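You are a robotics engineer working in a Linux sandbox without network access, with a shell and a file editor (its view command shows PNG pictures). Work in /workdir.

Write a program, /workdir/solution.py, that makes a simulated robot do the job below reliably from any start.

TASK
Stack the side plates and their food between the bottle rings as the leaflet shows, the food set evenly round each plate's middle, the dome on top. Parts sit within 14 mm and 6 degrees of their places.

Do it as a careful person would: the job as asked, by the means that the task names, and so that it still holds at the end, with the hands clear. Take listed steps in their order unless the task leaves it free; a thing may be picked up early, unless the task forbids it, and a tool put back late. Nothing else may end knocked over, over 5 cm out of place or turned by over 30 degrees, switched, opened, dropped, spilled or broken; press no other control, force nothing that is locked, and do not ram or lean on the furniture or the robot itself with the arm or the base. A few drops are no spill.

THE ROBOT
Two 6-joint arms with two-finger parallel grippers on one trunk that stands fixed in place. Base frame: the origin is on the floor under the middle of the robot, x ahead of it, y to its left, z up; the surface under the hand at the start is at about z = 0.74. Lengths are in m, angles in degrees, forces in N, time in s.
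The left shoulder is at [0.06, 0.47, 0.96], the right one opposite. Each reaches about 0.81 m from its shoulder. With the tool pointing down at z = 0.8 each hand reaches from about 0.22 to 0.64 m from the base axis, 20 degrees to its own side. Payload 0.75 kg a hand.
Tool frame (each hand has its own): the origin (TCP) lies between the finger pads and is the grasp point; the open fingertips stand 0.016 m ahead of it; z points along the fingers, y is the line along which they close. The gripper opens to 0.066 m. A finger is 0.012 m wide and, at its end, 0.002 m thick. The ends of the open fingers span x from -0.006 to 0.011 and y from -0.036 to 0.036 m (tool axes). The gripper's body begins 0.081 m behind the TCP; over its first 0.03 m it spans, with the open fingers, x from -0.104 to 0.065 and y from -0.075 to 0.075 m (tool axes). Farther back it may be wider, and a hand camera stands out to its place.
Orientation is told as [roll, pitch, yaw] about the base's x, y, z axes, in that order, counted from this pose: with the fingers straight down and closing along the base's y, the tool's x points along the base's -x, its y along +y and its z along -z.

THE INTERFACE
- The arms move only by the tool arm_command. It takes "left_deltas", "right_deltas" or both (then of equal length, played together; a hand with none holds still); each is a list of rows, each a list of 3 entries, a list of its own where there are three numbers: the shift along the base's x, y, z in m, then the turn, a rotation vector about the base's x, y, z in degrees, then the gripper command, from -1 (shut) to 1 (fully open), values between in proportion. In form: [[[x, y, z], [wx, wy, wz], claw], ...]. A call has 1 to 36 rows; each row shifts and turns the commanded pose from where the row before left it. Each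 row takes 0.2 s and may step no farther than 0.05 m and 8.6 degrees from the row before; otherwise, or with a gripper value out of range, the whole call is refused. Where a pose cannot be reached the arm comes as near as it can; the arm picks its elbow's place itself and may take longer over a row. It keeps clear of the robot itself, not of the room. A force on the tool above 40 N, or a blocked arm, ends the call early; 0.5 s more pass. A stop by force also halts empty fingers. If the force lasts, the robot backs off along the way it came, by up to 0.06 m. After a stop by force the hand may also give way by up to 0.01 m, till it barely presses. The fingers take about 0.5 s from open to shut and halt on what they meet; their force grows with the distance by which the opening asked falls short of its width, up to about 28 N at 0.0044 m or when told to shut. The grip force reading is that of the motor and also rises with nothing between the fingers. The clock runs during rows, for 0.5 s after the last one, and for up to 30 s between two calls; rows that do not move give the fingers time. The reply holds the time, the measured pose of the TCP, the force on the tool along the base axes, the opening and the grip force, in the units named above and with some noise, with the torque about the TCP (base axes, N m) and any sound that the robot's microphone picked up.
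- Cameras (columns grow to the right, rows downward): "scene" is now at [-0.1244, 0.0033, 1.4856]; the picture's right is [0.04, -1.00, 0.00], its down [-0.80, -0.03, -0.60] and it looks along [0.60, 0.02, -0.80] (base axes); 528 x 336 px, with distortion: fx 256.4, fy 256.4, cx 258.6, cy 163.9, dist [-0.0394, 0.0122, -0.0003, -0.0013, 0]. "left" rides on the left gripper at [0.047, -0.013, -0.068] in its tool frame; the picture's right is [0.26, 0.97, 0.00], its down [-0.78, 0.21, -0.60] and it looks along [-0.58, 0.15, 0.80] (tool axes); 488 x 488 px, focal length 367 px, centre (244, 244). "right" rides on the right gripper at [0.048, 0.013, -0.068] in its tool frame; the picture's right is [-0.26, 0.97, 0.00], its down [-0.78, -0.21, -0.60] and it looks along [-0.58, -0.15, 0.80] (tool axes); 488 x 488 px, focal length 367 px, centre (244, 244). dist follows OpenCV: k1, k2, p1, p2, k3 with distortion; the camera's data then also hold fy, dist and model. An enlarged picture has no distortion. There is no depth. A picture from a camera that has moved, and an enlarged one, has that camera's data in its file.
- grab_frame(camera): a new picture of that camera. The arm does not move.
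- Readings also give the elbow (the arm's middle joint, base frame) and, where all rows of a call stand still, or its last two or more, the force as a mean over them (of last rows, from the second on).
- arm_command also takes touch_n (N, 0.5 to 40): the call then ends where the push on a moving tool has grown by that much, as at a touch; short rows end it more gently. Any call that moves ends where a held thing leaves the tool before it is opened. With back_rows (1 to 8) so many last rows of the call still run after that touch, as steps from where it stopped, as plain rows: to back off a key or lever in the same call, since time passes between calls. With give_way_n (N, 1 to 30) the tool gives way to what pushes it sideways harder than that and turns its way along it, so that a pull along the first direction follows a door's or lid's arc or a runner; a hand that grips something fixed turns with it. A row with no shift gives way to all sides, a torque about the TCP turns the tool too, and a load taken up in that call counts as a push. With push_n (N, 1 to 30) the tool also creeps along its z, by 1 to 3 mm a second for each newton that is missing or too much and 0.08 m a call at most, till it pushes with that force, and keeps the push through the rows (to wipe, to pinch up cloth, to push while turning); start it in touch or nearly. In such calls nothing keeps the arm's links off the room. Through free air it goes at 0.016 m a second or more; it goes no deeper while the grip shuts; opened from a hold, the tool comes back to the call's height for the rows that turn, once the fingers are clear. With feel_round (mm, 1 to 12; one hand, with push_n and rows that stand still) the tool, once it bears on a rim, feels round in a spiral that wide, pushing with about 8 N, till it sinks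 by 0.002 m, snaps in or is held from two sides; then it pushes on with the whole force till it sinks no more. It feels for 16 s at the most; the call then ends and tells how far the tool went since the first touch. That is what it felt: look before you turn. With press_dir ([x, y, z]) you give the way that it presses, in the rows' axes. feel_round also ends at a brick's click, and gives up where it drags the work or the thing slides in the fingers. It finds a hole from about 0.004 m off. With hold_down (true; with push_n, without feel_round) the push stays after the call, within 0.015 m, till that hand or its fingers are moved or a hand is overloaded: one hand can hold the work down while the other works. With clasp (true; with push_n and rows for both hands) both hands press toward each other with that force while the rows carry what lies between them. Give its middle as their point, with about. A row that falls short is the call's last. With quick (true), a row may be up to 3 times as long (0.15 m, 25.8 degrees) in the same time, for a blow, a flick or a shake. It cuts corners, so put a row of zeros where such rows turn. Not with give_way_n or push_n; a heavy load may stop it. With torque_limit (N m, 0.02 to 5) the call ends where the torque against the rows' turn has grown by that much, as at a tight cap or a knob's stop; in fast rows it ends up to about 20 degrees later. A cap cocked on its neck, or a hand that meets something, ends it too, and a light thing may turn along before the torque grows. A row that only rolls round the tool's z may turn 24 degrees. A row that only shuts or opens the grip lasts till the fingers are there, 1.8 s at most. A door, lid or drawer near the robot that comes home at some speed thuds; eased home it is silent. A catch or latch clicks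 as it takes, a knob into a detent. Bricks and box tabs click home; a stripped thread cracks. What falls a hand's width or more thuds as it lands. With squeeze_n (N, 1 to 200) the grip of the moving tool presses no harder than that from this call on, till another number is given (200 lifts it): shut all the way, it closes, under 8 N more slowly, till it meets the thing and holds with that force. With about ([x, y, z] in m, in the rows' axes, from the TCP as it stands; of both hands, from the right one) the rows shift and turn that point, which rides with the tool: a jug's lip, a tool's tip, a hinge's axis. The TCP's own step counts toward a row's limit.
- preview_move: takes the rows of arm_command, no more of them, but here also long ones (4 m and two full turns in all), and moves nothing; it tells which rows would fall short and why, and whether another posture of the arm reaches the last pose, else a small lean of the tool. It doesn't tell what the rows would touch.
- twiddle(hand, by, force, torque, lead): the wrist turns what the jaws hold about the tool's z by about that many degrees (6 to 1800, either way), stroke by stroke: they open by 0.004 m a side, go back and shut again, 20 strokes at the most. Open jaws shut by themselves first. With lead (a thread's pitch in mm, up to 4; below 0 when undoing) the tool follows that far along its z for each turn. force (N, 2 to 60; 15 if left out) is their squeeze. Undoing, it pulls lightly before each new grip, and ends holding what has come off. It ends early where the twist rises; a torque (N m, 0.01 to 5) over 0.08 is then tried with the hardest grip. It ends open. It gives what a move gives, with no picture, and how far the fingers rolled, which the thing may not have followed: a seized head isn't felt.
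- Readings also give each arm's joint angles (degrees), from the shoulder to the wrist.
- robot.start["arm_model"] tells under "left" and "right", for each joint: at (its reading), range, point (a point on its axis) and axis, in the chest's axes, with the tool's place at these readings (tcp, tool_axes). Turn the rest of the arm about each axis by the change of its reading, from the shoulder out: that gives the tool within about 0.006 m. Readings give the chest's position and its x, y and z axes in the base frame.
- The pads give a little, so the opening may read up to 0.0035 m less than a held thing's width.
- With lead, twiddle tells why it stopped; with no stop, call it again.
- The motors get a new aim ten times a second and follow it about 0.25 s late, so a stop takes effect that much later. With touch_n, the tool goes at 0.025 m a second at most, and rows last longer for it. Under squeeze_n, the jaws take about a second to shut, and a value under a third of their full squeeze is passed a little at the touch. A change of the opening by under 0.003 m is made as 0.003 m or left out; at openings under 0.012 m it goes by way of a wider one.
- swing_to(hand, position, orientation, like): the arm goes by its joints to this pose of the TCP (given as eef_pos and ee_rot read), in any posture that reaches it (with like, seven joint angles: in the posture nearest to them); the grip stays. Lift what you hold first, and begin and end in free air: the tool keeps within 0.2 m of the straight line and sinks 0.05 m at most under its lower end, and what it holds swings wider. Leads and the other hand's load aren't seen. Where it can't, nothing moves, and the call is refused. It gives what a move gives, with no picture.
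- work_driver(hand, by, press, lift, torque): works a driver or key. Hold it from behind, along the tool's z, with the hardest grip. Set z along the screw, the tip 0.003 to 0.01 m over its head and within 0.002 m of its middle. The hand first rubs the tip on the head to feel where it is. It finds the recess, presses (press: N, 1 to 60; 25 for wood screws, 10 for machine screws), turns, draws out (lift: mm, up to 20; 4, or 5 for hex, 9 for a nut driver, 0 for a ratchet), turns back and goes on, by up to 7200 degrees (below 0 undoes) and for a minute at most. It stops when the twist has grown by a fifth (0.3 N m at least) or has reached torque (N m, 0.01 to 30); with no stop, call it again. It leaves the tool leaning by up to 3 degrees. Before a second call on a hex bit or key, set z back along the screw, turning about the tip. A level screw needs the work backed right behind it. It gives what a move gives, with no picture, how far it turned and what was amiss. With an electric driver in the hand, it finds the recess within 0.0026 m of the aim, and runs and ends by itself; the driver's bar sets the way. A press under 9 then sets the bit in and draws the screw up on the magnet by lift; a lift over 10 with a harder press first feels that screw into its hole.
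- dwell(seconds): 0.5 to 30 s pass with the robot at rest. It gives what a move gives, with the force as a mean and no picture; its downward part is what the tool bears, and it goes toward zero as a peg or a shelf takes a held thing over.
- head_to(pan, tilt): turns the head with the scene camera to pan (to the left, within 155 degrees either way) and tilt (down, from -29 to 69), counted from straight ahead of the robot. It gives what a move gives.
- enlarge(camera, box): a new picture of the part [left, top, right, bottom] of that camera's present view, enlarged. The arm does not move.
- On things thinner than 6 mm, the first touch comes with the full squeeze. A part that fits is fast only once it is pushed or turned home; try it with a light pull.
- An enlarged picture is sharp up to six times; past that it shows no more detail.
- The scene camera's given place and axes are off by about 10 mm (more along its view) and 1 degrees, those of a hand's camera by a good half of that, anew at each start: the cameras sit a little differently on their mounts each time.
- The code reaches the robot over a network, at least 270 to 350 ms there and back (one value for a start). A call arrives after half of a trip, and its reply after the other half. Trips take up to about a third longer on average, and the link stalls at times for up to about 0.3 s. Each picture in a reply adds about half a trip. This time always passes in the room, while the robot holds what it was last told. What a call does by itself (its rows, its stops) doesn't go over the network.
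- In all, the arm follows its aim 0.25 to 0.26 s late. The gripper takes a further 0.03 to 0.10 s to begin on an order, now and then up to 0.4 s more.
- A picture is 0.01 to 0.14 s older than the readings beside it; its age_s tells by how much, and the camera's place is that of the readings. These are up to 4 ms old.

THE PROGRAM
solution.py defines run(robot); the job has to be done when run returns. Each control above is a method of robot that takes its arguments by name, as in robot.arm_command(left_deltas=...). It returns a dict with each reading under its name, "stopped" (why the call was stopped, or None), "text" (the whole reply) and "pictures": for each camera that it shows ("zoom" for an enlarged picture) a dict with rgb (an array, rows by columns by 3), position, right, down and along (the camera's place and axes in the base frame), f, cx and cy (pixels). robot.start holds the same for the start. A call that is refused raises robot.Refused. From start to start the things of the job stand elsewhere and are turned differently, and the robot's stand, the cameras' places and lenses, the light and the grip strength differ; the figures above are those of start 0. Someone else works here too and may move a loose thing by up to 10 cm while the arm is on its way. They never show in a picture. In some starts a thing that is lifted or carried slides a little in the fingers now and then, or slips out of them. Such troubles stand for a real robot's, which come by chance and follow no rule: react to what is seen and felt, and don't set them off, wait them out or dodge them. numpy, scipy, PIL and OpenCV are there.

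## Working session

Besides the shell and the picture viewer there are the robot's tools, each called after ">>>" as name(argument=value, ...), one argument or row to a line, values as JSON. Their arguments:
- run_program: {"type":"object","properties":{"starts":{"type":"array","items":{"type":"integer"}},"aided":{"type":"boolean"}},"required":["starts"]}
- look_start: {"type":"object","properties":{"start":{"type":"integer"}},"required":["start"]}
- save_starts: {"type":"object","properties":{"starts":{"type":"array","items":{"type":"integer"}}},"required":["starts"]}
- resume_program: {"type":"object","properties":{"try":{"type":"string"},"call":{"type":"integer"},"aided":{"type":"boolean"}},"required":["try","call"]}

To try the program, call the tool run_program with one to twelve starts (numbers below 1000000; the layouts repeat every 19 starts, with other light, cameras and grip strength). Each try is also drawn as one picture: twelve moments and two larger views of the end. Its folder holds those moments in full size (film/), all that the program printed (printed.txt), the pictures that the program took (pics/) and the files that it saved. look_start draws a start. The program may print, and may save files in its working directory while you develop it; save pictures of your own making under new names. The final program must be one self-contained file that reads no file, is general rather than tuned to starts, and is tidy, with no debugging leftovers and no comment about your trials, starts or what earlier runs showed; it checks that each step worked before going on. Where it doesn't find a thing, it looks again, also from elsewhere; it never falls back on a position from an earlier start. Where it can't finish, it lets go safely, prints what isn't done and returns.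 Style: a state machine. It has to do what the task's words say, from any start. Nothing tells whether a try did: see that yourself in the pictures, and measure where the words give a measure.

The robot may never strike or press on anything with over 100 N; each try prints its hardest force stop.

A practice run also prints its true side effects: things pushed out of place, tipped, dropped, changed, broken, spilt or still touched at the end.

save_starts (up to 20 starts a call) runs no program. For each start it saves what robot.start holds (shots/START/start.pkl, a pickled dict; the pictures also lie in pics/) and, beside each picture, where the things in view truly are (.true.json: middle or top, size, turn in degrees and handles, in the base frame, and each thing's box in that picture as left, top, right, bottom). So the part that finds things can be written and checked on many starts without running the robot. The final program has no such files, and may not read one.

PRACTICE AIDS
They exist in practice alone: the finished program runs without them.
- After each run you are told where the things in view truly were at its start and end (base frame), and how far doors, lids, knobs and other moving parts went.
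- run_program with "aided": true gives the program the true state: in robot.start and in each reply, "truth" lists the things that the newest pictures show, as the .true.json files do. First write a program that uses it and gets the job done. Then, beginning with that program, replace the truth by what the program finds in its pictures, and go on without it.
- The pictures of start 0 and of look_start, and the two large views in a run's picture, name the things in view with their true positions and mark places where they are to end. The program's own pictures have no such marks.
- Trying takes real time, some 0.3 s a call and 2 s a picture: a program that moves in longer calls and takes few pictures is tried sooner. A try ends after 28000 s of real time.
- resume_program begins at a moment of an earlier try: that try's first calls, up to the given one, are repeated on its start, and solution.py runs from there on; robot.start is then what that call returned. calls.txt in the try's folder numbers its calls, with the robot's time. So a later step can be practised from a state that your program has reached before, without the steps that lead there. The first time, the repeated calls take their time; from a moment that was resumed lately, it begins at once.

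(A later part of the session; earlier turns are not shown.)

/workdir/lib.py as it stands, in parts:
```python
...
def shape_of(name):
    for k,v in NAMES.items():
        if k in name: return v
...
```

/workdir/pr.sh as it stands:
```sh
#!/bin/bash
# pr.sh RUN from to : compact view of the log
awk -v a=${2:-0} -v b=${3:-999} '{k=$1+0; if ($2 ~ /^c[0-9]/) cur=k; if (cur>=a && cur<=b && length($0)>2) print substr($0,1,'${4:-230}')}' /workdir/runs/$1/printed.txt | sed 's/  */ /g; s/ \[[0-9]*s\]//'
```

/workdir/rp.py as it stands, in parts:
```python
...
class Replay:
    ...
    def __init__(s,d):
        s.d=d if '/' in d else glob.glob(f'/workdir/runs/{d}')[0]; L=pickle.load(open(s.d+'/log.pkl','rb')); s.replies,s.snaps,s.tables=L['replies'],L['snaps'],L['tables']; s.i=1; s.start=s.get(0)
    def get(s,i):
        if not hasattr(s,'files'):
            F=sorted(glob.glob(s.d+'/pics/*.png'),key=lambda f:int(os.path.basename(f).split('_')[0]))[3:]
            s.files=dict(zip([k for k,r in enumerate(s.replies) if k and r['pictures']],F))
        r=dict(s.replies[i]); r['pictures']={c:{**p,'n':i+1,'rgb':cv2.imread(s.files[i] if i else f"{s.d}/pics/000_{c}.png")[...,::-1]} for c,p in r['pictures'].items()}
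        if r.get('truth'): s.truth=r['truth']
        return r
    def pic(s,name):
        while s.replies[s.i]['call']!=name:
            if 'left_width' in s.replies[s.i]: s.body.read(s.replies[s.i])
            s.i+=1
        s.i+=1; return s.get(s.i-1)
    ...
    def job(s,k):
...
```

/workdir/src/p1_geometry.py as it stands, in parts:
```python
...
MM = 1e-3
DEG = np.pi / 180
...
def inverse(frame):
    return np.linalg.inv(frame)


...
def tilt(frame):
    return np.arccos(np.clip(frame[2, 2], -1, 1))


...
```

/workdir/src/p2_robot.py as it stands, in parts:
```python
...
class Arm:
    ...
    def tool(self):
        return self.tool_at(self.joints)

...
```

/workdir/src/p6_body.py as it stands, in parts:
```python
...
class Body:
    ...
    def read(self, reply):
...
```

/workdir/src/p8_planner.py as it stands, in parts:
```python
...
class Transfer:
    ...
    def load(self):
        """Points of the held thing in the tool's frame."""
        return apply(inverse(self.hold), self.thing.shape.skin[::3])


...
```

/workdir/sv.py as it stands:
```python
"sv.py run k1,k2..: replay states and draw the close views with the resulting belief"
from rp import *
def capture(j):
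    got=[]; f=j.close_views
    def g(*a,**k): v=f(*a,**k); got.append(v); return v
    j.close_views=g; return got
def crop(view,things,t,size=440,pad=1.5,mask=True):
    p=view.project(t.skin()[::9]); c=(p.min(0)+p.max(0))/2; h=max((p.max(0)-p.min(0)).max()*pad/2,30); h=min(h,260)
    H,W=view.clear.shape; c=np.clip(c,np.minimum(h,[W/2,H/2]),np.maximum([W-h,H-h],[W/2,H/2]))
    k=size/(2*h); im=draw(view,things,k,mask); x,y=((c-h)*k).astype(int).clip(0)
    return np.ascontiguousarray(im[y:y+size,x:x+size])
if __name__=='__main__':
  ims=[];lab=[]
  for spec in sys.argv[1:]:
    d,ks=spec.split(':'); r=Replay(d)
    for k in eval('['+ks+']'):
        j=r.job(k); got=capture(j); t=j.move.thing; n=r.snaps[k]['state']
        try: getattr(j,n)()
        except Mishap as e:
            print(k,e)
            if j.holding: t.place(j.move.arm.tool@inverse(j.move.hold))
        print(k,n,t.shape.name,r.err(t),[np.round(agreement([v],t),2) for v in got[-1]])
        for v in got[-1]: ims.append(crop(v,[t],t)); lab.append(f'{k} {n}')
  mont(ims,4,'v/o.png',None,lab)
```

```bash
cd /workdir && ./pr.sh 014_start7 30 176 130 | grep -v -E "survey|approach (b|p|a|d)"; grep -E "^[a-z_]+:" runs/014_start*/printed.txt
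```

```text
 30 c191 carry navy(11 5 -2 y0 t0/0) open 4.6 F[12. 2. -7.]
 31 c195 set_down navy(13 5 -0 y0 t0/0) open 16.6 goal-err navy(12 4 0 y0 t0/0) F[-1. -0. -5.]
 32 c200 check navy(9 6 0 y0 t0/0) open 65.8 goal-err navy(12 4 0 y0 t0/0)
 34 c208 decide right apple piece cost 0.7 w28/44 to [ 55.2 -60.8 75.9]
 36 c212 grip appl(4 5 -1 y0 t0/0) open 27.1 F[-1. -3. 3.]
 37 c217 lift appl(4 5 -0 y-1 t4/0) open 27.1 F[ 2. 2. -6.]
 38 c220 carry appl(9 6 1 y-0 t1/4) open 27.1 F[-10. 3. 2.]
 39 c225 set_down appl(11 5 2 y-0 t0/0) open 36.1 goal-err appl(10 6 -1 y0 t0/0) F[12. -2. -5.]
 40 c233 check appl(9 7 0 y-1 t0/0) open 66.0 goal-err appl(10 6 -1 y0 t0/0)
 42 c241 decide right apple piece cost 0.8 w28/44 to [ 52.6 -56.3 75.9]
 44 c246 grip appl(3 5 -2 y-0 t0/1) open 26.9 F[4. 5. 0.]
 45 c252 lift appl(3 4 -2 y-1 t1/1) open 27.1 F[ 1. -0. -6.]
 46 c255 carry appl(9 5 -1 y-1 t1/1) open 26.9 F[-10. 3. 2.]
 47 c260 set_down appl(9 5 -1 y-1 t0/0) open 40.0 goal-err appl(7 5 -1 y-1 t0/0) F[ 1. -0. -5.]
 48 c266 check appl(9 5 -0 y0 t0/0) open 66.0 goal-err appl(7 5 -1 y-1 t0/0)
 50 c274 decide right apple piece cost 1.5 w28/44 to [ 50. -60.8 75.9]
 52 c278 grip appl(2 7 -2 y1 t0/0) open 26.5 F[-8. -9. 4.]
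 53 c282 lift appl(2 6 1 y0 t2/0) open 26.5 F[ 6. 7. -6.]
 54 c285 carry appl(9 6 1 y1 t1/1) open 26.5 F[4. 0. 1.]
 55 c289 set_down appl(8 6 1 y1 t0/0) open 40.5 goal-err appl(9 7 -1 y1 t0/0) F[ 0. -0. -5.]
 56 c294 check appl(10 7 -0 y1 t0/0) open 66.0 goal-err appl(9 7 -1 y1 t0/0)
 58 c302 decide right bottle ring cost 2.9 w2/18 to [ 52.6 -59.3 77.6]
 60 c307 grip bott(5 7 -1 y1 t0/0) open 1.6 F[2. 4. 0.]
 61 c316 lift bott(3 6 -2 y1 t1/1) open 1.6 F[ 1. -0. -4.]
 62 c319 carry bott(10 5 -0 y0 t0/1) open 1.6 F[-8. 4. 2.]
 63 c324 set_down bott(9 6 -1 y-0 t0/0) open 13.8 goal-err bott(10 6 0 y0 t0/0) F[-0. 0. -5.]
 64 c330 check bott(10 6 1 y1 t0/0) open 66.0 goal-err bott(10 6 0 y0 t0/0)
 66 c339 decide left pale blue plate cost 6.3 w4/20 to [38.5 10.9 75. ]
 68 c343 grip pale(0 6 -2 y0 t1/2) open 3.9 F[-5. 5. 4.]
 69 c347 lift pale(2 17 -10 y0 t5/1) open 3.9 F[ 5. -7. -10.]
 70 c350 carry pale(4 5 -5 y0 t4/5) open 3.9 F[0. 1. 0.]
 71 c354 set_down pale(4 6 1 y0 t1/0) open 15.9 goal-err pale(2 9 0 y0 t0/0) F[ 2. -3. -7.]
 72 c359 check pale(-0 6 0 y0 t0/0) open 66.0 goal-err pale(2 9 0 y0 t0/0)
 74 c367 decide right pale blue plate cost 1.9 w4/20 to [ 52.6 -59.3 81.6]
 76 c371 grip pale(1 4 -2 y0 t1/1) open 3.9 F[-5. -9. 3.]
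 77 c377 lift pale(2 6 -3 y0 t1/1) open 3.9 F[ 2. 9. -10.]
 78 c380 carry pale(11 4 -2 y0 t0/1) open 3.9 F[-4. -0. -2.]
 79 c385 set_down pale(13 4 0 y0 t1/0) open 15.9 goal-err pale(10 5 0 y0 t0/0) F[ 0. -0. -6.]
 80 c390 check pale(9 6 0 y0 t0/0) open 66.0 goal-err pale(10 5 0 y0 t0/0)
 82 c398 decide right brownie cost 0.3 w34/50 to [ 54.8 -59.2 82.5]
 84 c402 grip brow(5 4 -1 y1 t0/0) open 27.8 F[-1. 1. 2.]
 85 c406 lift brow(5 4 -2 y1 t0/0) open 27.8 F[ 1. 1. -6.]
 86 c409 carry brow(8 5 -0 y1 t0/0) open 27.8 F[-5. 2. 1.]
 87 c413 set_down brow(10 5 -1 y1 t0/0) open 45.8 goal-err brow(9 6 0 y1 t0/0) F[-0. -0. -5.]
 88 c420 check brow(9 7 1 y1 t0/0) open 65.8 goal-err brow(9 6 0 y1 t0/0)
 90 c428 decide right brownie cost 0.9 w45/61 to [ 50.2 -59.2 82.5]
 92 c432 grip brow(5 3 -0 y1 t18/18) open 39.1 F[3. 4. 0.]
 93 c438 lift brow(4 3 -0 y1 t18/18) open 38.6 F[-0. 0. -7.]
 94 c441 carry brow(9 5 -0 y1 t1/0) open 38.6 F[-1. -0. 3.]
 95 c444 set_down brow(10 5 -2 y1 t0/0) open 56.8 goal-err brow(10 3 0 y1 t0/0) F[-0. -1. -5.]
 96 c452 check brow(9 5 1 y1 t0/0) open 65.8 goal-err brow(10 3 0 y1 t0/0)
 98 c460 decide left bottle ring cost 4.0 w2/18 to [36.1 9.3 77. ]
approach: the bottle ring is not where it was seen
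100 c465 recover bott(-58 59 0 y0 t0/0) open 66.0
102 c472 decide left bottle ring cost 4.0 w2/18 to [36.1 9.3 77. ]
104 c476 grip bott(-3 8 2 y2 t1/0) open 1.6 F[-2. 2. 0.]
105 c483 lift bott(-2 7 3 y1 t0/0) open 1.6 F[-0. -1. -7.]
106 c486 carry bott(-0 6 2 y1 t0/0) open 1.6 F[-1. 1. -3.]
107 c490 set_down bott(-1 5 1 y1 t0/0) open 13.8 goal-err bott(-1 5 0 y1 t0/0) F[ 2. 1. -6.]
108 c496 check bott(-0 6 1 y1 t0/0) open 66.0 goal-err bott(-1 5 0 y1 t0/0)
110 c504 decide right bottle ring cost 1.2 w2/18 to [ 52.5 -59.2 84.2]
112 c508 grip bott(-0 6 1 y1 t0/0) open 1.6 F[-4. -7. 2.]
113 c517 lift bott(-0 6 1 y0 t1/0) open 1.6 F[ 6. 12. -4.]
114 c520 carry bott(10 6 1 y1 t0/0) open 1.6 F[ 0. -1. 3.]
115 c525 set_down bott(9 6 -1 y0 t0/0) open 13.8 goal-err bott(8 7 0 y0 t0/0) F[ 0. 1. -5.]
116 c533 check bott(10 6 0 y1 t1/0) open 66.0 goal-err bott(8 7 0 y0 t0/0)
118 c541 decide right bottle ring cost 0.3 w2/18 to [ 55.3 -24.3 77. ]
120 c545 grip bott(12 5 0 y1 t1/0) open 1.6 F[ 7. -2. 0.]
121 c550 lift bott(10 5 0 y1 t1/0) open 1.6 F[ 1. 0. -5.]
122 c553 carry bott(5 7 0 y1 t0/1) open 1.6 F[0. 0. 3.]
123 c556 set_down bott(5 6 -3 y1 t0/0) open 13.8 goal-err bott(6 5 0 y1 t0/0) F[ 0. -0. -5.]
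124 c561 check bott(5 7 1 y1 t1/0) open 66.0 goal-err bott(6 5 0 y1 t0/0)
126 c569 decide right bottle ring cost 0.3 w2/18 to [ 52.5 -59.2 84.2]
128 c573 grip bott(2 6 -0 y1 t1/0) open 1.6 F[ 2. 2. -1.]
129 c580 lift bott(5 6 1 y1 t1/0) open 1.6 F[ 1. 1. -6.]
130 c583 carry bott(9 5 1 y1 t0/1) open 1.6 F[ 2. -0. -5.]
131 c588 set_down bott(9 4 -3 y0 t0/0) open 13.8 goal-err bott(8 4 0 y0 t0/0) F[ 1. 0. -5.]
132 c596 check bott(9 5 1 y1 t1/0) open 66.0 goal-err bott(8 4 0 y0 t0/0)
134 c604 decide right patterned plate cost 1.8 w4/20 to [ 52.6 -59.3 88.2]
136 c614 grip patt(3 4 -1 y0 t0/1) open 3.9 F[-12. -4. 3.]
137 c619 lift patt(-7 -16 2 y0 t18/1) open 3.9 F[ 2. 1. -10.]
138 c622 carry patt(-17 4 -5 y0 t1/16) open 3.9 F[-11. -3. -4.]
139 c629 set_down patt(-23 5 -1 y0 t0/0) open 15.9 goal-err patt(-22 6 3 y0 t0/0) F[ 0. -1. -6.]
140 c635 check patt(-23 5 -1 y0 t0/0) open 66.0 goal-err patt(-22 6 3 y0 t0/0)
142 c643 decide right pepper cost 0.3 w27/43 to [ 54.6 -59.4 88.9]
144 c647 grip pepp(5 4 -1 y1 t0/5) open 26.7 F[0. 2. 4.]
145 c651 lift pepp(4 3 -1 y1 t0/5) open 26.7 F[ 0. 1. -6.]
146 c654 carry pepp(8 6 -1 y0 t1/5) open 26.7 F[ 8. -2. -2.]
147 c658 set_down pepp(9 6 2 y-0 t0/5) open 38.6 goal-err pepp(9 5 3 y0 t0/5) F[ 2. -1. -6.]
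148 c664 check pepp(9 6 0 y-0 t0/5) open 65.8 goal-err pepp(9 5 3 y0 t0/5)
150 c672 decide right pepper cost 0.7 w27/43 to [ 50.4 -59.4 88.9]
152 c676 grip pepp(5 5 -2 y1 t0/5) open 27.1 F[1. 1. 3.]
153 c680 lift pepp(3 4 -0 y0 t4/5) open 27.1 F[-1. 1. -7.]
154 c683 carry pepp(9 7 0 y1 t1/9) open 27.1 F[-6. 2. -2.]
155 c687 set_down pepp(9 5 1 y0 t0/5) open 39.1 goal-err pepp(10 4 4 y0 t0/5) F[ 2. 0. -5.]
156 c693 check pepp(10 5 1 y0 t0/5) open 66.0 goal-err pepp(10 4 4 y0 t0/5)
158 c701 decide right dome cost 0.3 w41/57 to [ 52.5 -59.4 93. ]
160 c708 grip dome(6 4 1 y1 t0/0) open 39.6 F[-0. 0. 3.]
161 c712 lift dome(7 4 0 y1 t0/0) open 39.6 F[ 0. 0. -6.]
162 c715 carry dome(9 5 0 y1 t0/0) open 39.6 F[ 9. -1. 1.]
163 c719 set_down dome(4 6 -12 y2 t1/9) open 52.7 goal-err dome(7 3 -7 y2 t0/9) F[-14. 2. -5.]
164 c726 check dome(3 6 -12 y2 t1/9) open 65.8 goal-err dome(6 3 -7 y2 t0/9)
166 c734 decide right dome cost 0.4 w41/57 to [ 52.5 -59.4 93. ]
approach: the dome is not where it was seen
168 c738 recover dome(-10 25 2 y6 t2/9) open 65.8
170 c746 decide
171 c746 search n=13 pale(9 5 2 y0 t0/0) navy(10 5 0 y0 t0/0) bott(10 5 2 y1 t0/0) appl(9 5 -0 y0 t0/0) appl(9 6 0 y-1 t0/0) app
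173 c780 decide
174 c780 search n=14 pale(9 5 2 y0 t0/0) navy(10 5 0 y0 t0/0) bott(10 5 2 y1 t0/0) appl(9 5 -0 y0 t0/0) appl(9 6 0 y-1 t0/0) app
176 c809 decide right pepper cost 1.2 w27/43 to [ 48.9 -32.3 75.1]
runs/014_start0/printed.txt:carry: stopped in row 9 (right hand): the held thing left the tool; the commanded pose is now the measured one
runs/014_start10/printed.txt:approach: the brownie is not where it was seen
runs/014_start11/printed.txt:carry: stopped in row 6 (right hand): the held thing left the tool; the commanded pose is now the measured one
runs/014_start7/printed.txt:approach: the bottle ring is not where it was seen
runs/014_start7/printed.txt:approach: the dome is not where it was seen
runs/014_start7/printed.txt:approach: the pepper is not where it was seen
```

```bash
cd /workdir && python3 sv.py 014_start7:69,137,138,140 014_start11:53,61
```

```text
69 lift pale blue plate [ 2.5 17.5 -9.5  0.   5.3  1. ] [array([0.7 , 0.12]), array([0., 0.])]
137 lift patterned plate [ -7.4 -15.6   1.6   0.   17.5   1. ] [array([0.65, 0.06]), array([0.25, 0.01])]
138 carry patterned plate [-16.9   3.6  -5.2   0.    0.7  16. ] [array([0.15, 0.05]), array([0.16, 0.35])]
140 check patterned plate [-22.8   5.3  -0.8   0.    0.3   0. ] [array([0.1, 0.4]), array([0.07, 0.47])]
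53 carry pale blue plate [18.   7.1 -0.3  0.   0.5 15. ] [array([0.33, 0.06]), array([0.47, 0.15])]
61 carry pale blue plate [  8.   -3.4 -15.9   0.    0.2   3. ] [array([0.7 , 0.06]), array([0.62, 0.25])]
```

View /workdir/v/o.png

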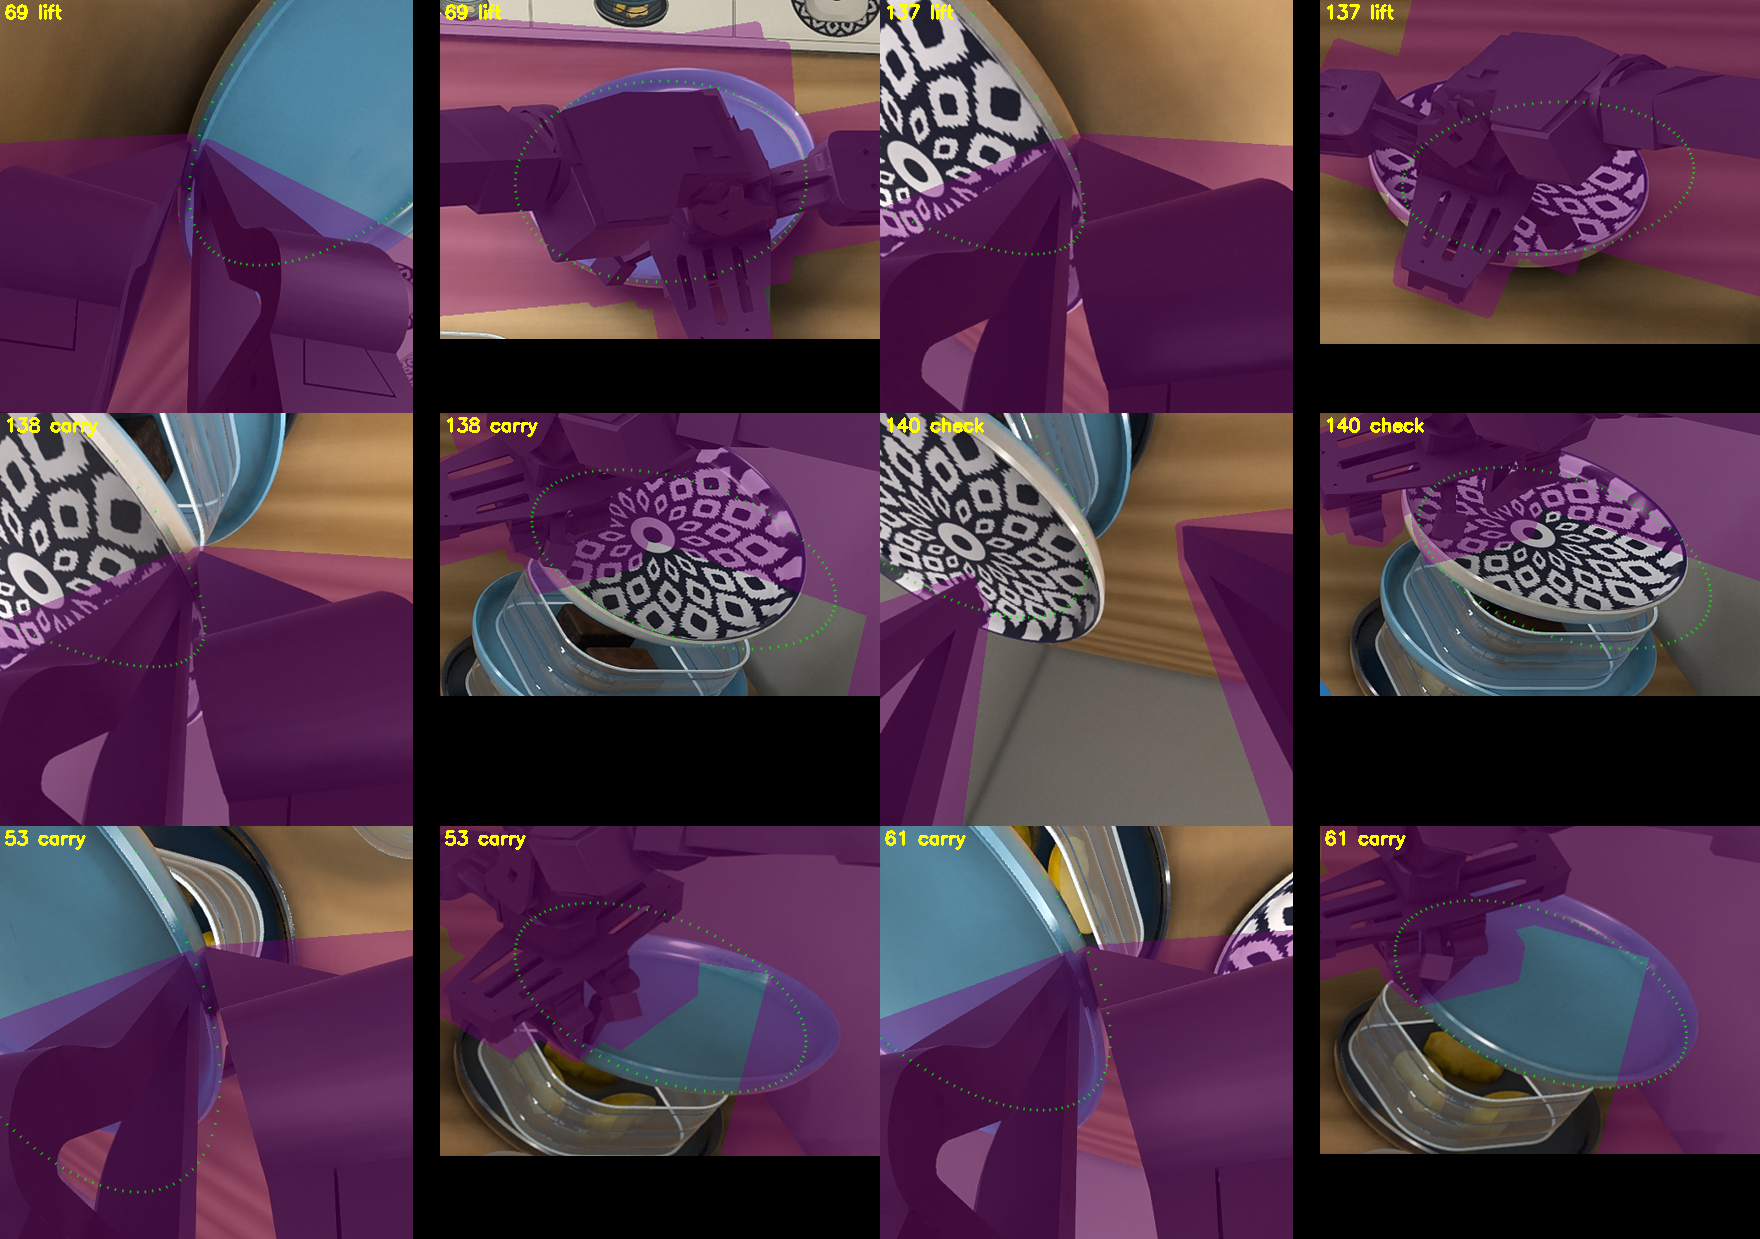

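```bash
cd /workdir && cat > t_slide.py <<'EOF'
"true motion of the held thing in the tool frame, per transfer"
from rp import *
for d in sys.argv[1:]:
  for dd in sorted(glob.glob('runs/'+d)):
    if not os.path.exists(dd+'/log.pkl'): continue
    r=Replay(dd); out=[]
    for k,n in enumerate(r.snaps):
        if n['state']!='lift': continue
        j=r.job(k); m=j.move; a=m.arm; k2=k+1
        while k2<len(r.snaps) and r.snaps[k2]['state'] in('carry',): k2+=1
        if k2==len(r.snaps): continue
        L=[]
        for i in range(n['call']-1,r.snaps[k2]['call']):
            q=r.replies[i]
            if 'left_width' in q: j.body.read(q)
            if q.get('truth') and 'left_width' in q:
                c=[u for u in q['truth'] if shape_of(u['name']) is m.thing.shape]; e=(a.tool@inverse(m.hold))[:3,3]
                if c:
                    u=min(c,key=lambda u:np.linalg.norm(u['centre']-e))
                    L.append(np.r_[a.tool[:3,:3].T@(u['centre']-e)/MM,u['tilt']-tilt(a.tool@inverse(m.hold))/DEG,a.opening/MM])
        L=np.array(L)
        if len(L)>1:
            d_=L-L[0]; w=np.abs(d_[:,:4]).max(1).argmax()
            if np.abs(d_[w,:4]).max()>7.5 or abs(d_[w,2])>3.5: out.append('%d %s %s'%(k,m.thing.shape.name[:4],' '.join(str(x.round(0).astype(int)).replace('  ',' ') for x in L)))
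    print(dd); print('\n'.join(out))
EOF
python3 t_slide.py '012*' '014*' | cut -c1-260; python3 -c "
import pickle; L=pickle.load(open('/workdir/runs/014_start0/log.pkl','rb')); print(L['replies'][100]['truth'][0]); print(L['replies'][140]['text'])"
```

```text
runs/012_start0

runs/012_start1
5 navy [ 0 18 -5 -4 7] [-9 17 -2 0 5] [ 2 12 0 -2 5] [ 3 -4 3 -3 5] [ 3 -4 3 0 5]
13 appl [ -3 -14  2 -11 26] [ -2 -14  3 -11 26] [12 0 2 -2 26] [ 3 11 2 7 26] [ 3 10 1 6 26]
21 appl [ 7 16 0 0 26] [ 6 15 1 0 26] [13 9 1 1 26] [15 2 -1 0 26] [15 2 -2 1 26]
29 appl [ 3 16 1 -1 26] [ 3 15 1 -2 26] [-8 10 2 -1 26] [-7 11 1 -2 26]
37 bott [ 2 16 -2 -1 2] [ 2 15 -2 -2 2] [ 2 13 3 -1 2] [ 2 12 -1 1 2] [ 2 12 0 1 2]
45 pale [ 7 -15 -2 -1  5] [ 8 -15 -2  0  5] [ 5 -12 -6  0  5] [ 5 -12 -6  0  5] [ 5 -13 -6  1  5] [ 4 -13 -6  1  5]
53 pale [-11 11 -6 -3  5] [-14 10 -5  1  4] [-4 14 -4 1 4] [ 5 4 -3 -1 4] [ 5 5 -2 2 4] [ 6 5 -3 2 4] [ 6 3 -2 2 4]
69 brow [13 -4 -3 -2 38] [12 -3 -4 -1 38] [ 9 1 3 1 38] [ 9 2 3 2 38]
93 patt [16 12 -5 -2 8] [11 11 -2 1 5] [ 9 4 -2 -1 5] [ 9 4 -2 1 5]
101 pepp [-14  1 -1  5 27] [-13  0 -2  5 27] [-1 9 2 6 27] [-1 9 1 7 27] [-2 9 1 8 27]
109 pepp [15 -1 1 5 27] [14 -2 0 5 27] [ 7 7 3 4 27] [ 0 8 2 5 27] [-1 8 2 6 27]
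runs/012_start2
5 navy [-6 5 -4 -1 4] [-8 5 -4 1 4] [-3 8 -4 -1 4] [ 3 5 -3 -1 4] [ 3 5 -2 1 4]
13 appl [-5 5 -1 0 26] [-4 5 -1 0 26] [ 7 4 1 -1 26] [ 3 -6 0 -2 26] [ 3 -6 0 1 26]
21 appl [-5 8 -3 0 27] [-5 7 -3 0 27] [ 4 7 0 0 27] [ 4 7 0 0 27]
29 appl [-3 6 -1 0 26] [-2 6 -1 0 26] [-52 -30 51 -2  0]
54 bott [-3 7 0 0 2] [-1 7 5 0 2] [ 9 6 4 -1 2] [ 9 -3 4 1 2] [10 -3 4 0 2]
70 pale [-5 0 -5 0 4] [-5 0 -5 0 4] [-1 5 -5 0 4] [ 6 5 -5 -1 4] [ 6 6 -5 -1 4] [ 5 6 -5 -1 4]
78 brow [ 5 6 0 1 28] [ 6 4 0 0 28] [ 6 -2 8 1 28] [ 6 -3 8 1 28]
94 bott [ 2 5 -2 0 2] [ 1 4 -2 -1 2] [ 2 -6 -1 0 2] [ 3 -6 -1 0 2] [ 2 -5 -1 0 2]
102 bott [-5 -3 -3 0 2] [-5 -3 -3 0 2] [-7 2 0 -1 2] [-5 5 0 0 2] [-6 6 0 0 2] [-6 6 1 0 2]
118 pepp [ -1  4  1 -10 28] [ -1  3  1 -10 28] [-3 3 5 15 28] [-2 3 5 13 28]
126 pepp [-5 5 -7 52 24] [-4 4 -7 52 24] [ 4 4 -5 51 24] [ 5 -3 -4 50 24] [ 5 -3 -4 52 24]
runs/012_start4
5 navy [ 0 0 -3 -1 5] [ 1 -1 -4 -1 5] [-40 32 50 -1  0]
runs/012_start9
5 navy [ 2 2 0 -1 5] [1 4 5 4 6] [ 0 5 10 6 6] [-3 7 11 5 7] [-3 8 11 7 7] [-3 7 10 3 7]
17 navy [7 0 0 0 4] [6 5 9 7 5] [ 7 5 10 6 5]
73 pale [-4 -4 4 -1 5] [-7 3 15 7 6] [-6 9 21 8 7] [-6 11 23 9 7]
81 pale [ 3 1 -1 -1 4] [3 3 3 4 5] [ 1 7 12 7 6] [ 0 6 12 8 6]
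121 patt [-3 -1 1 0 4] [-4 3 9 6 5] [-5 7 14 7 6] [-6 7 14 10 6]
runs/014_start0
21 appl [ 1 0 -1 0 27] [ 1 0 -1 -1 27] [ 0 0 2 1 25] [-11 38 68  0  0]
runs/014_start10

runs/014_start11
29 appl [-2 -2 -2 0 27] [-3 -2 -2 0 27] [ 18 -28 31  0  9]
44 bott [-1 -2 0 0 2] [ 0 -2 -1 0 2] [ 0 -5 4 0 2] [-2 -6 4 -1 2] [-2 -6 5 0 2]
84 bott [-3 -7 3 -1 2] [-2 -7 3 0 2] [-6 1 2 0 2]
108 pepp [ 1 2 -1 5 27] [ 1 2 -1 4 27] [ 3 -2 -1 3 27] [-3 -6 -1 3 27] [-3 -6 -2 4 27]
116 pepp [ 4 -3 1 4 27] [ 4 -3 2 5 27] [ 3 5 2 4 27] [ 3 5 2 4 27] [ 4 5 1 5 27]
runs/014_start3
109 pepp [ 1  0 -1 -10 28] [ 0  1  0 -10 28] [-1 1 -1 15 28] [ 0 2 -1 15 28]
runs/014_start5
13 appl [-1 -4 -2 0 27] [-1 -4 -2 -1 27] [ 4 -5 -1 -1 27] [ 5 5 -2 -1 27] [ 6 5 -1 1 27]
37 bott [-4 0 0 0 2] [-4 -1 0 0 2] [ 5 -3 0 0 2]
85 bott [-4 2 1 0 2] [-4 1 1 0 2] [-1 -5 0 1 2] [ 6 -3 3 0 2] [ 6 -3 2 0 2]
93 bott [-2 -5 0 0 2] [-3 -5 0 0 2] [-5 -9 7 0 2] [ -5 -10  8  1  2]
125 pepp [ 4 -1 -1 5 27] [ 5 0 -1 5 27] [-1 -8 0 9 27] [-1 -8 0 9 27]
133 pepp [ 4 -1 -2 4 27] [ 4 -1 -3 3 27] [ 2 7 -3 3 27] [ 2 7 -2 4 27] [ 3 8 -3 4 27]
runs/014_start7
5 navy [ 6 4 -5 0 4] [ 5 3 -6 0 4] [ 9 -1 -3 -1 4] [ 6 -8 1 -1 4] [ 6 -7 0 0 4] [ 7 -5 1 1 4] [ 7 -5 2 0 4] [ 6 -6 -1 1 4]
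37 appl [ 7 4 -2 -1 27] [ 8 4 -1 0 27] [ 7 -7 -3 1 27] [-7 -4 -3 1 27] [-6 -5 -3 1 27]
53 appl [-9 -2 -4 0 26] [-9 -2 -4 0 26] [ -4 -12  0  0 26] [ -4 -11 -1  0 26]
61 bott [ 5 4 -3 0 2] [ 5 4 -2 0 2] [ 8 8 -3 0 2] [ 6 13 -2 0 2] [ 5 13 -2 0 2]
85 brow [ 2 -5 -2 0 28] [ 2 -5 -2 0 28] [-6 -8 -2 0 28] [-6 -9 -1 0 28]
93 brow [ 3 4 -1 0 39] [ 3 3 -1 0 39] [ 9 -4 -1 -1 39]
145 pepp [ 5 -3 -2 5 27] [ 5 -3 -2 5 27] [-5 -8 -1 5 27] [-5 -9 -1 5 27]
153 pepp [ 4 -4 -3 5 27] [ 4 -5 -3 5 27] [-4 -9 -3 6 27] [-4 -9 -2 6 27]
{'name': 'navy side plate', 'centre': [0.536, -0.618, 0.75], 'size': [0.191, 0.191, 0.02], 'yaw': 168.0, 'tilt': 0, 'foot_top_z': [0.74, 0.76]}
5.94 times; it has an f, cx and cy of its own
```

```bash
cd /workdir && cat > t_z.py <<'EOF'
"t_z.py RUN key: changes in the truth of the things whose name has key"
from rp import *
r=Replay(sys.argv[1]); calls=[n['call'] for n in r.snaps]; last=None
lo,hi=(int(x) for x in sys.argv[3:5]) if len(sys.argv)>3 else (0,999)
for i,q in enumerate(r.replies):
    k=np.searchsorted(calls,i,'right')-1
    c=[(tuple(u['centre']),u['yaw'],u['tilt']) for u in q.get('truth') or [] if sys.argv[2] in u['name']]
    if c and lo<=k<=hi and (last is None or not set(c)<=last): print(i,k,r.snaps[k]['state'],[x for x in c if last is None or x not in last]); last=(last or set())|set(c)
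EOF
python3 t_z.py 014_start7 pale 79 140; python3 t_z.py 014_start11 pale 62 130;  python3 t_z.py 014_start11 ring 47 66
```

```text
386 79 set_down [((0.515, -0.598, 0.847), 152.0, 1)]
387 79 set_down [((0.515, -0.597, 0.823), 151.0, 0)]
388 79 set_down [((0.517, -0.598, 0.817), 152.0, 0)]
389 79 set_down [((0.516, -0.598, 0.816), 152.0, 0)]
418 87 set_down [((0.517, -0.598, 0.816), 152.0, 0)]
531 115 set_down [((0.517, -0.598, 0.815), 152.0, 0)]
594 131 set_down [((0.516, -0.598, 0.814), 152.0, 0)]
631 139 set_down [((0.516, -0.598, 0.815), 152.0, 0)]
632 139 set_down [((0.516, -0.597, 0.813), 152.0, 0)]
301 62 set_down [((0.495, -0.67, 0.861), -171.0, 3)]
302 62 set_down [((0.494, -0.672, 0.837), -171.0, 2)]
303 62 set_down [((0.491, -0.673, 0.834), -172.0, 2)]
304 62 set_down [((0.496, -0.67, 0.837), -171.0, 2)]
305 62 set_down [((0.497, -0.67, 0.838), -171.0, 3)]
306 62 set_down [((0.495, -0.673, 0.837), -171.0, 3)]
307 62 set_down [((0.493, -0.672, 0.828), -172.0, 3)]
308 62 set_down [((0.493, -0.673, 0.816), -172.0, 0)]
340 70 set_down [((0.493, -0.673, 0.813), -172.0, 0)]
341 70 set_down [((0.493, -0.673, 0.815), -172.0, 0)]
461 102 set_down [((0.493, -0.673, 0.814), -172.0, 0)]
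492 110 set_down [((0.493, -0.672, 0.813), -172.0, 0)]
528 118 set_down [((0.493, -0.672, 0.812), -172.0, 0)]
231 47 check [((0.326, 0.228, 0.77), -88.0, 0), ((0.498, -0.676, 0.776), 180.0, 0)]
265 54 set_down [((0.5, -0.675, 0.778), 180.0, 2)]
266 54 set_down [((0.5, -0.675, 0.776), -180.0, 1)]
267 54 set_down [((0.5, -0.672, 0.776), -178.0, 1)]
268 54 set_down [((0.501, -0.672, 0.776), -177.0, 1)]
269 54 set_down [((0.502, -0.671, 0.778), -177.0, 3)]
270 54 set_down [((0.502, -0.671, 0.776), -176.0, 0)]
289 59 grip [((0.505, -0.672, 0.776), -173.0, 0)]
308 62 set_down [((0.505, -0.673, 0.776), -173.0, 0)]
```

```bash
cd /workdir && ./pr.sh 014_start7 0 33 200;  ./pr.sh 014_start7 117 117 400; ./pr.sh 014_start5 0 140 100 | grep decide;  ./pr.sh 014_start10 0 140 100 | grep decide
```

```text
 0 c0 start
 1 c6 calibrate n=14 pale(2 10 -1 y0 t1/0) navy(6 9 -1 y0 t0/0) patt(9 8 -1 y0 t0/0) bott(-2 8 0 y0 t0/0) bott(1 7 -1 y1 t0/0) dome(8 3 -2 y1 t0/0) boar - appl(2 4 -2 y-2 t0/0) appl(5 6 -2 y2 t0/0)
 left [ 0.6 0.2 -0.3 0.5 2.3 1.4 2.8 2.6 1.2 0. 0.2 0.1 7. 3.7 -16.4 0.5 -0.1 -0.7]
 right [-0.2 0.1 -0.1 2.9 -2.1 0.7 -0. -2.6 1.1 0.1 -0.1 -0. -1.1 3.1 -3.7 0.3 0.2 -0.1]
 head [-10.9 -1.6 2.5 0. -0.4 0.6]
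 2 c58 decide right navy plate cost 2.3 w4/20 to [ 52.9 -59.5 75. ]
 3 c58 approach navy(4 8 -1 y0 t1/0) open 66.0
 4 c62 grip navy(4 7 -3 y0 t1/1) open 3.9 F[-3. -2. 3.]
 5 c69 lift navy(5 8 -2 y0 t0/1) open 3.9 F[ 9. 11. -11.]
 6 c72 carry navy(20 -4 -12 y0 t0/4) open 3.9 F[14. 1. -7.]
 7 c84 set_down navy(21 -3 1 y0 t0/0) open 15.9 goal-err navy(21 -1 0 y0 t0/0) F[-0. -0. -4.]
 8 c92 check navy(8 6 1 y0 t0/0) open 66.0 goal-err navy(21 -1 0 y0 t0/0)
 9 c95 survey n=14 pale(2 10 -1 y0 t1/0) navy(8 6 1 y0 t0/0) patt(9 8 -1 y0 t0/0) bott(-2 8 0 y0 t0/0) bott(1 7 -1 y1 t0/0) dome(8 3 -2 y1 t0/0) appl(2 4 -2 y-2 t0/0) appl(5 6 -2 y2 t0/0) appl(3 6
 10 c100 decide right navy plate cost 2.5 w4/20 to [ 52.9 -59.5 75. ]
 11 c100 approach navy(8 5 0 y0 t0/0) open 66.0
 12 c104 grip navy(5 8 -2 y0 t0/2) open 4.1 F[-12. -0. 3.]
 13 c110 lift navy(23 -2 0 y0 t13/2) open 3.9 F[14. 2. -8.]
 14 c113 carry navy(20 -2 -12 y0 t0/4) open 4.1 F[13. 2. -8.]
 15 c120 set_down navy(22 -4 -0 y0 t0/0) open 16.1 goal-err navy(21 -3 0 y0 t0/0) F[ 0. -1. -5.]
 16 c126 check navy(9 5 0 y0 t0/0) open 66.0 goal-err navy(21 -3 0 y0 t0/0)
 17 c129 survey n=14 pale(2 10 -1 y0 t1/0) navy(9 5 0 y0 t0/0) patt(9 8 -1 y0 t0/0) bott(-2 8 0 y0 t0/0) bott(1 7 -1 y1 t0/0) dome(8 3 -2 y1 t0/0) appl(2 4 -2 y-2 t0/0) appl(5 6 -2 y2 t0/0) appl(3 6
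 18 c134 decide right navy plate cost 2.5 w4/20 to [ 52.9 -59.5 75. ]
 19 c134 approach navy(9 5 0 y0 t0/0) open 66.0
 20 c138 grip navy(5 8 -1 y0 t0/1) open 4.1 F[ 7. 0. -1.]
 21 c145 lift navy(6 6 -1 y0 t1/2) open 4.1 F[ 4. 1. -10.]
 22 c148 carry navy(20 -4 -14 y0 t0/4) open 4.1 F[ 6. 0. -9.]
 23 c159 set_down navy(23 -5 3 y0 t1/0) open 16.1 goal-err navy(21 -3 0 y0 t0/0) F[ 0. -1. -5.]
 24 c168 check navy(8 6 0 y0 t0/0) open 65.5 goal-err navy(21 -3 0 y0 t0/0)
 25 c171 survey n=14 pale(2 10 -1 y0 t1/0) navy(8 6 0 y0 t0/0) patt(9 8 -1 y0 t0/0) bott(-2 8 0 y0 t0/0) bott(1 7 -1 y1 t0/0) dome(8 3 -2 y1 t0/0) appl(2 4 -2 y-2 t0/0) appl(5 6 -2 y2 t0/0) appl(3 6
 26 c176 decide right navy plate cost 2.5 w4/20 to [ 52.9 -59.5 75. ]
 27 c176 approach navy(8 5 0 y0 t0/0) open 65.5
 28 c180 grip navy(7 6 -1 y0 t0/1) open 4.6 F[13. 1. 0.]
 29 c188 lift navy(11 5 -3 y0 t1/1) open 4.6 F[ 6. 0. -10.]
 30 c191 carry navy(11 5 -2 y0 t0/0) open 4.6 F[12. 2. -7.]
 31 c195 set_down navy(13 5 -0 y0 t0/0) open 16.6 goal-err navy(12 4 0 y0 t0/0) F[-1. -0. -5.]
 32 c200 check navy(9 6 0 y0 t0/0) open 65.8 goal-err navy(12 4 0 y0 t0/0)
 33 c203 survey n=14 pale(2 10 -1 y0 t1/0) navy(9 6 0 y0 t0/0) patt(9 8 -1 y0 t0/0) bott(-2 8 0 y0 t0/0) bott(1 7 -1 y1 t0/0) dome(8 3 -2 y1 t0/0) appl(2 4 -2 y-2 t0/0) appl(5 6 -2 y2 t0/0) appl(3 6
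117 c536 survey n=14 pale(8 6 0 y0 t0/0) navy(10 5 0 y0 t0/0) patt(9 8 -1 y0 t0/0) bott(10 6 1 y1 t0/0) dome(8 3 -2 y1 t0/0) appl(9 5 -0 y0 t0/0) appl(9 6 0 y-1 t0/0) appl(10 6 -0 y-0 t0/0) brow(5 6 8 y2 t30/0) pepp(6 4 -2 y1 t0/5) pepp(4 3 -2 y1 t0/5) bott(10 6 0 y1 t1/0) brow(9 5 1 y1 t0/0)
 2 c60 decide right navy plate cost 2.0 w4/20 to [ 44.9 -45.1 75. ]
 10 c87 decide right apple piece cost 1.3 w28/44 to [ 47.2 -46.5 75.9]
 18 c122 decide right apple piece cost 2.5 w28/44 to [ 44.6 -42. 75.9]
 26 c153 decide right apple piece cost 3.6 w28/44 to [ 42. -46.5 75.9]
 34 c185 decide left bottle ring cost 4.5 w2/18 to [47.3 2.9 77. ]
 42 c214 decide right bottle ring cost 1.5 w2/18 to [ 44.6 -45. 77.6]
 50 c250 decide left pale blue plate cost 6.3 w4/20 to [51.3 3.7 75. ]
 58 c282 decide right pale blue plate cost 1.9 w4/20 to [ 44.6 -45. 81.6]
 66 c312 decide right brownie cost 0.3 w45/61 to [ 46.5 -44.8 82.5]
 74 c342 decide right brownie cost 0.5 w45/61 to [ 41.9 -44.8 82.5]
 82 c376 decide left bottle ring cost 4.6 w2/18 to [47.3 2.9 77. ]
 90 c406 decide right bottle ring cost 1.5 w2/18 to [ 44.2 -44.8 84.2]
 98 c436 decide right patterned plate cost 2.3 w4/20 to [ 44.6 -45. 88.2]
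106 c472 decide right patterned plate cost 1.6 w4/20 to [ 44.6 -45. 88.2]
114 c501 decide right patterned plate cost 1.6 w4/20 to [ 44.6 -45. 88.2]
122 c531 decide right pepper cost 0.7 w27/43 to [ 46.9 -45.1 88.9]
130 c561 decide right pepper cost 0.8 w27/43 to [ 42.7 -45.1 88.9]
138 c591 decide right dome cost 0.2 w41/57 to [ 44.8 -45.1 93. ]
 2 c59 decide right navy plate cost 2.4 w4/20 to [ 44.9 -45.9 75. ]
 10 c91 decide right apple piece cost 1.6 w28/44 to [ 47.3 -47.3 75.9]
 18 c126 decide right apple piece cost 6.2 w28/44 to [ 61.7 -41.9 75.4]
 26 c157 decide right apple piece cost 0.8 w28/44 to [ 44.7 -42.8 75.9]
 34 c189 decide right apple piece cost 8.1 w28/44 to [ 60.9 -51.5 75.4]
 42 c223 decide right apple piece cost 0.7 w28/44 to [ 42.1 -47.3 75.9]
 50 c255 decide left bottle ring cost 7.8 w2/18 to [53.7 -0.3 77. ]
 58 c287 decide right bottle ring cost 2.7 w2/18 to [ 44.7 -45.8 77.6]
 66 c323 decide left pale blue plate cost 6.5 w4/20 to [55.3 -0.3 75. ]
 74 c354 decide right pale blue plate cost 1.9 w4/20 to [ 44.7 -45.8 81.6]
 82 c385 decide right brownie cost 0.8 w45/61 to [ 46.6 -45.7 82.5]
 90 c414 decide right brownie cost 1.3 w45/61 to [ 42. -45.7 82.5]
 94 c426 decide
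 97 c454 decide right brownie cost 1.4 w45/61 to [ 42. -45.7 82.5]
105 c487 decide left bottle ring cost 7.8 w2/18 to [53.7 -0.3 77. ]
113 c516 decide right bottle ring cost 2.7 w2/18 to [ 44.3 -45.7 84.2]
121 c548 decide right patterned plate cost 2.2 w4/20 to [ 44.7 -45.8 88.2]
129 c584 decide right pepper cost 0.7 w27/43 to [ 47. -46. 88.9]
137 c615 decide right pepper cost 0.7 w27/43 to [ 42.8 -46. 88.9]
```

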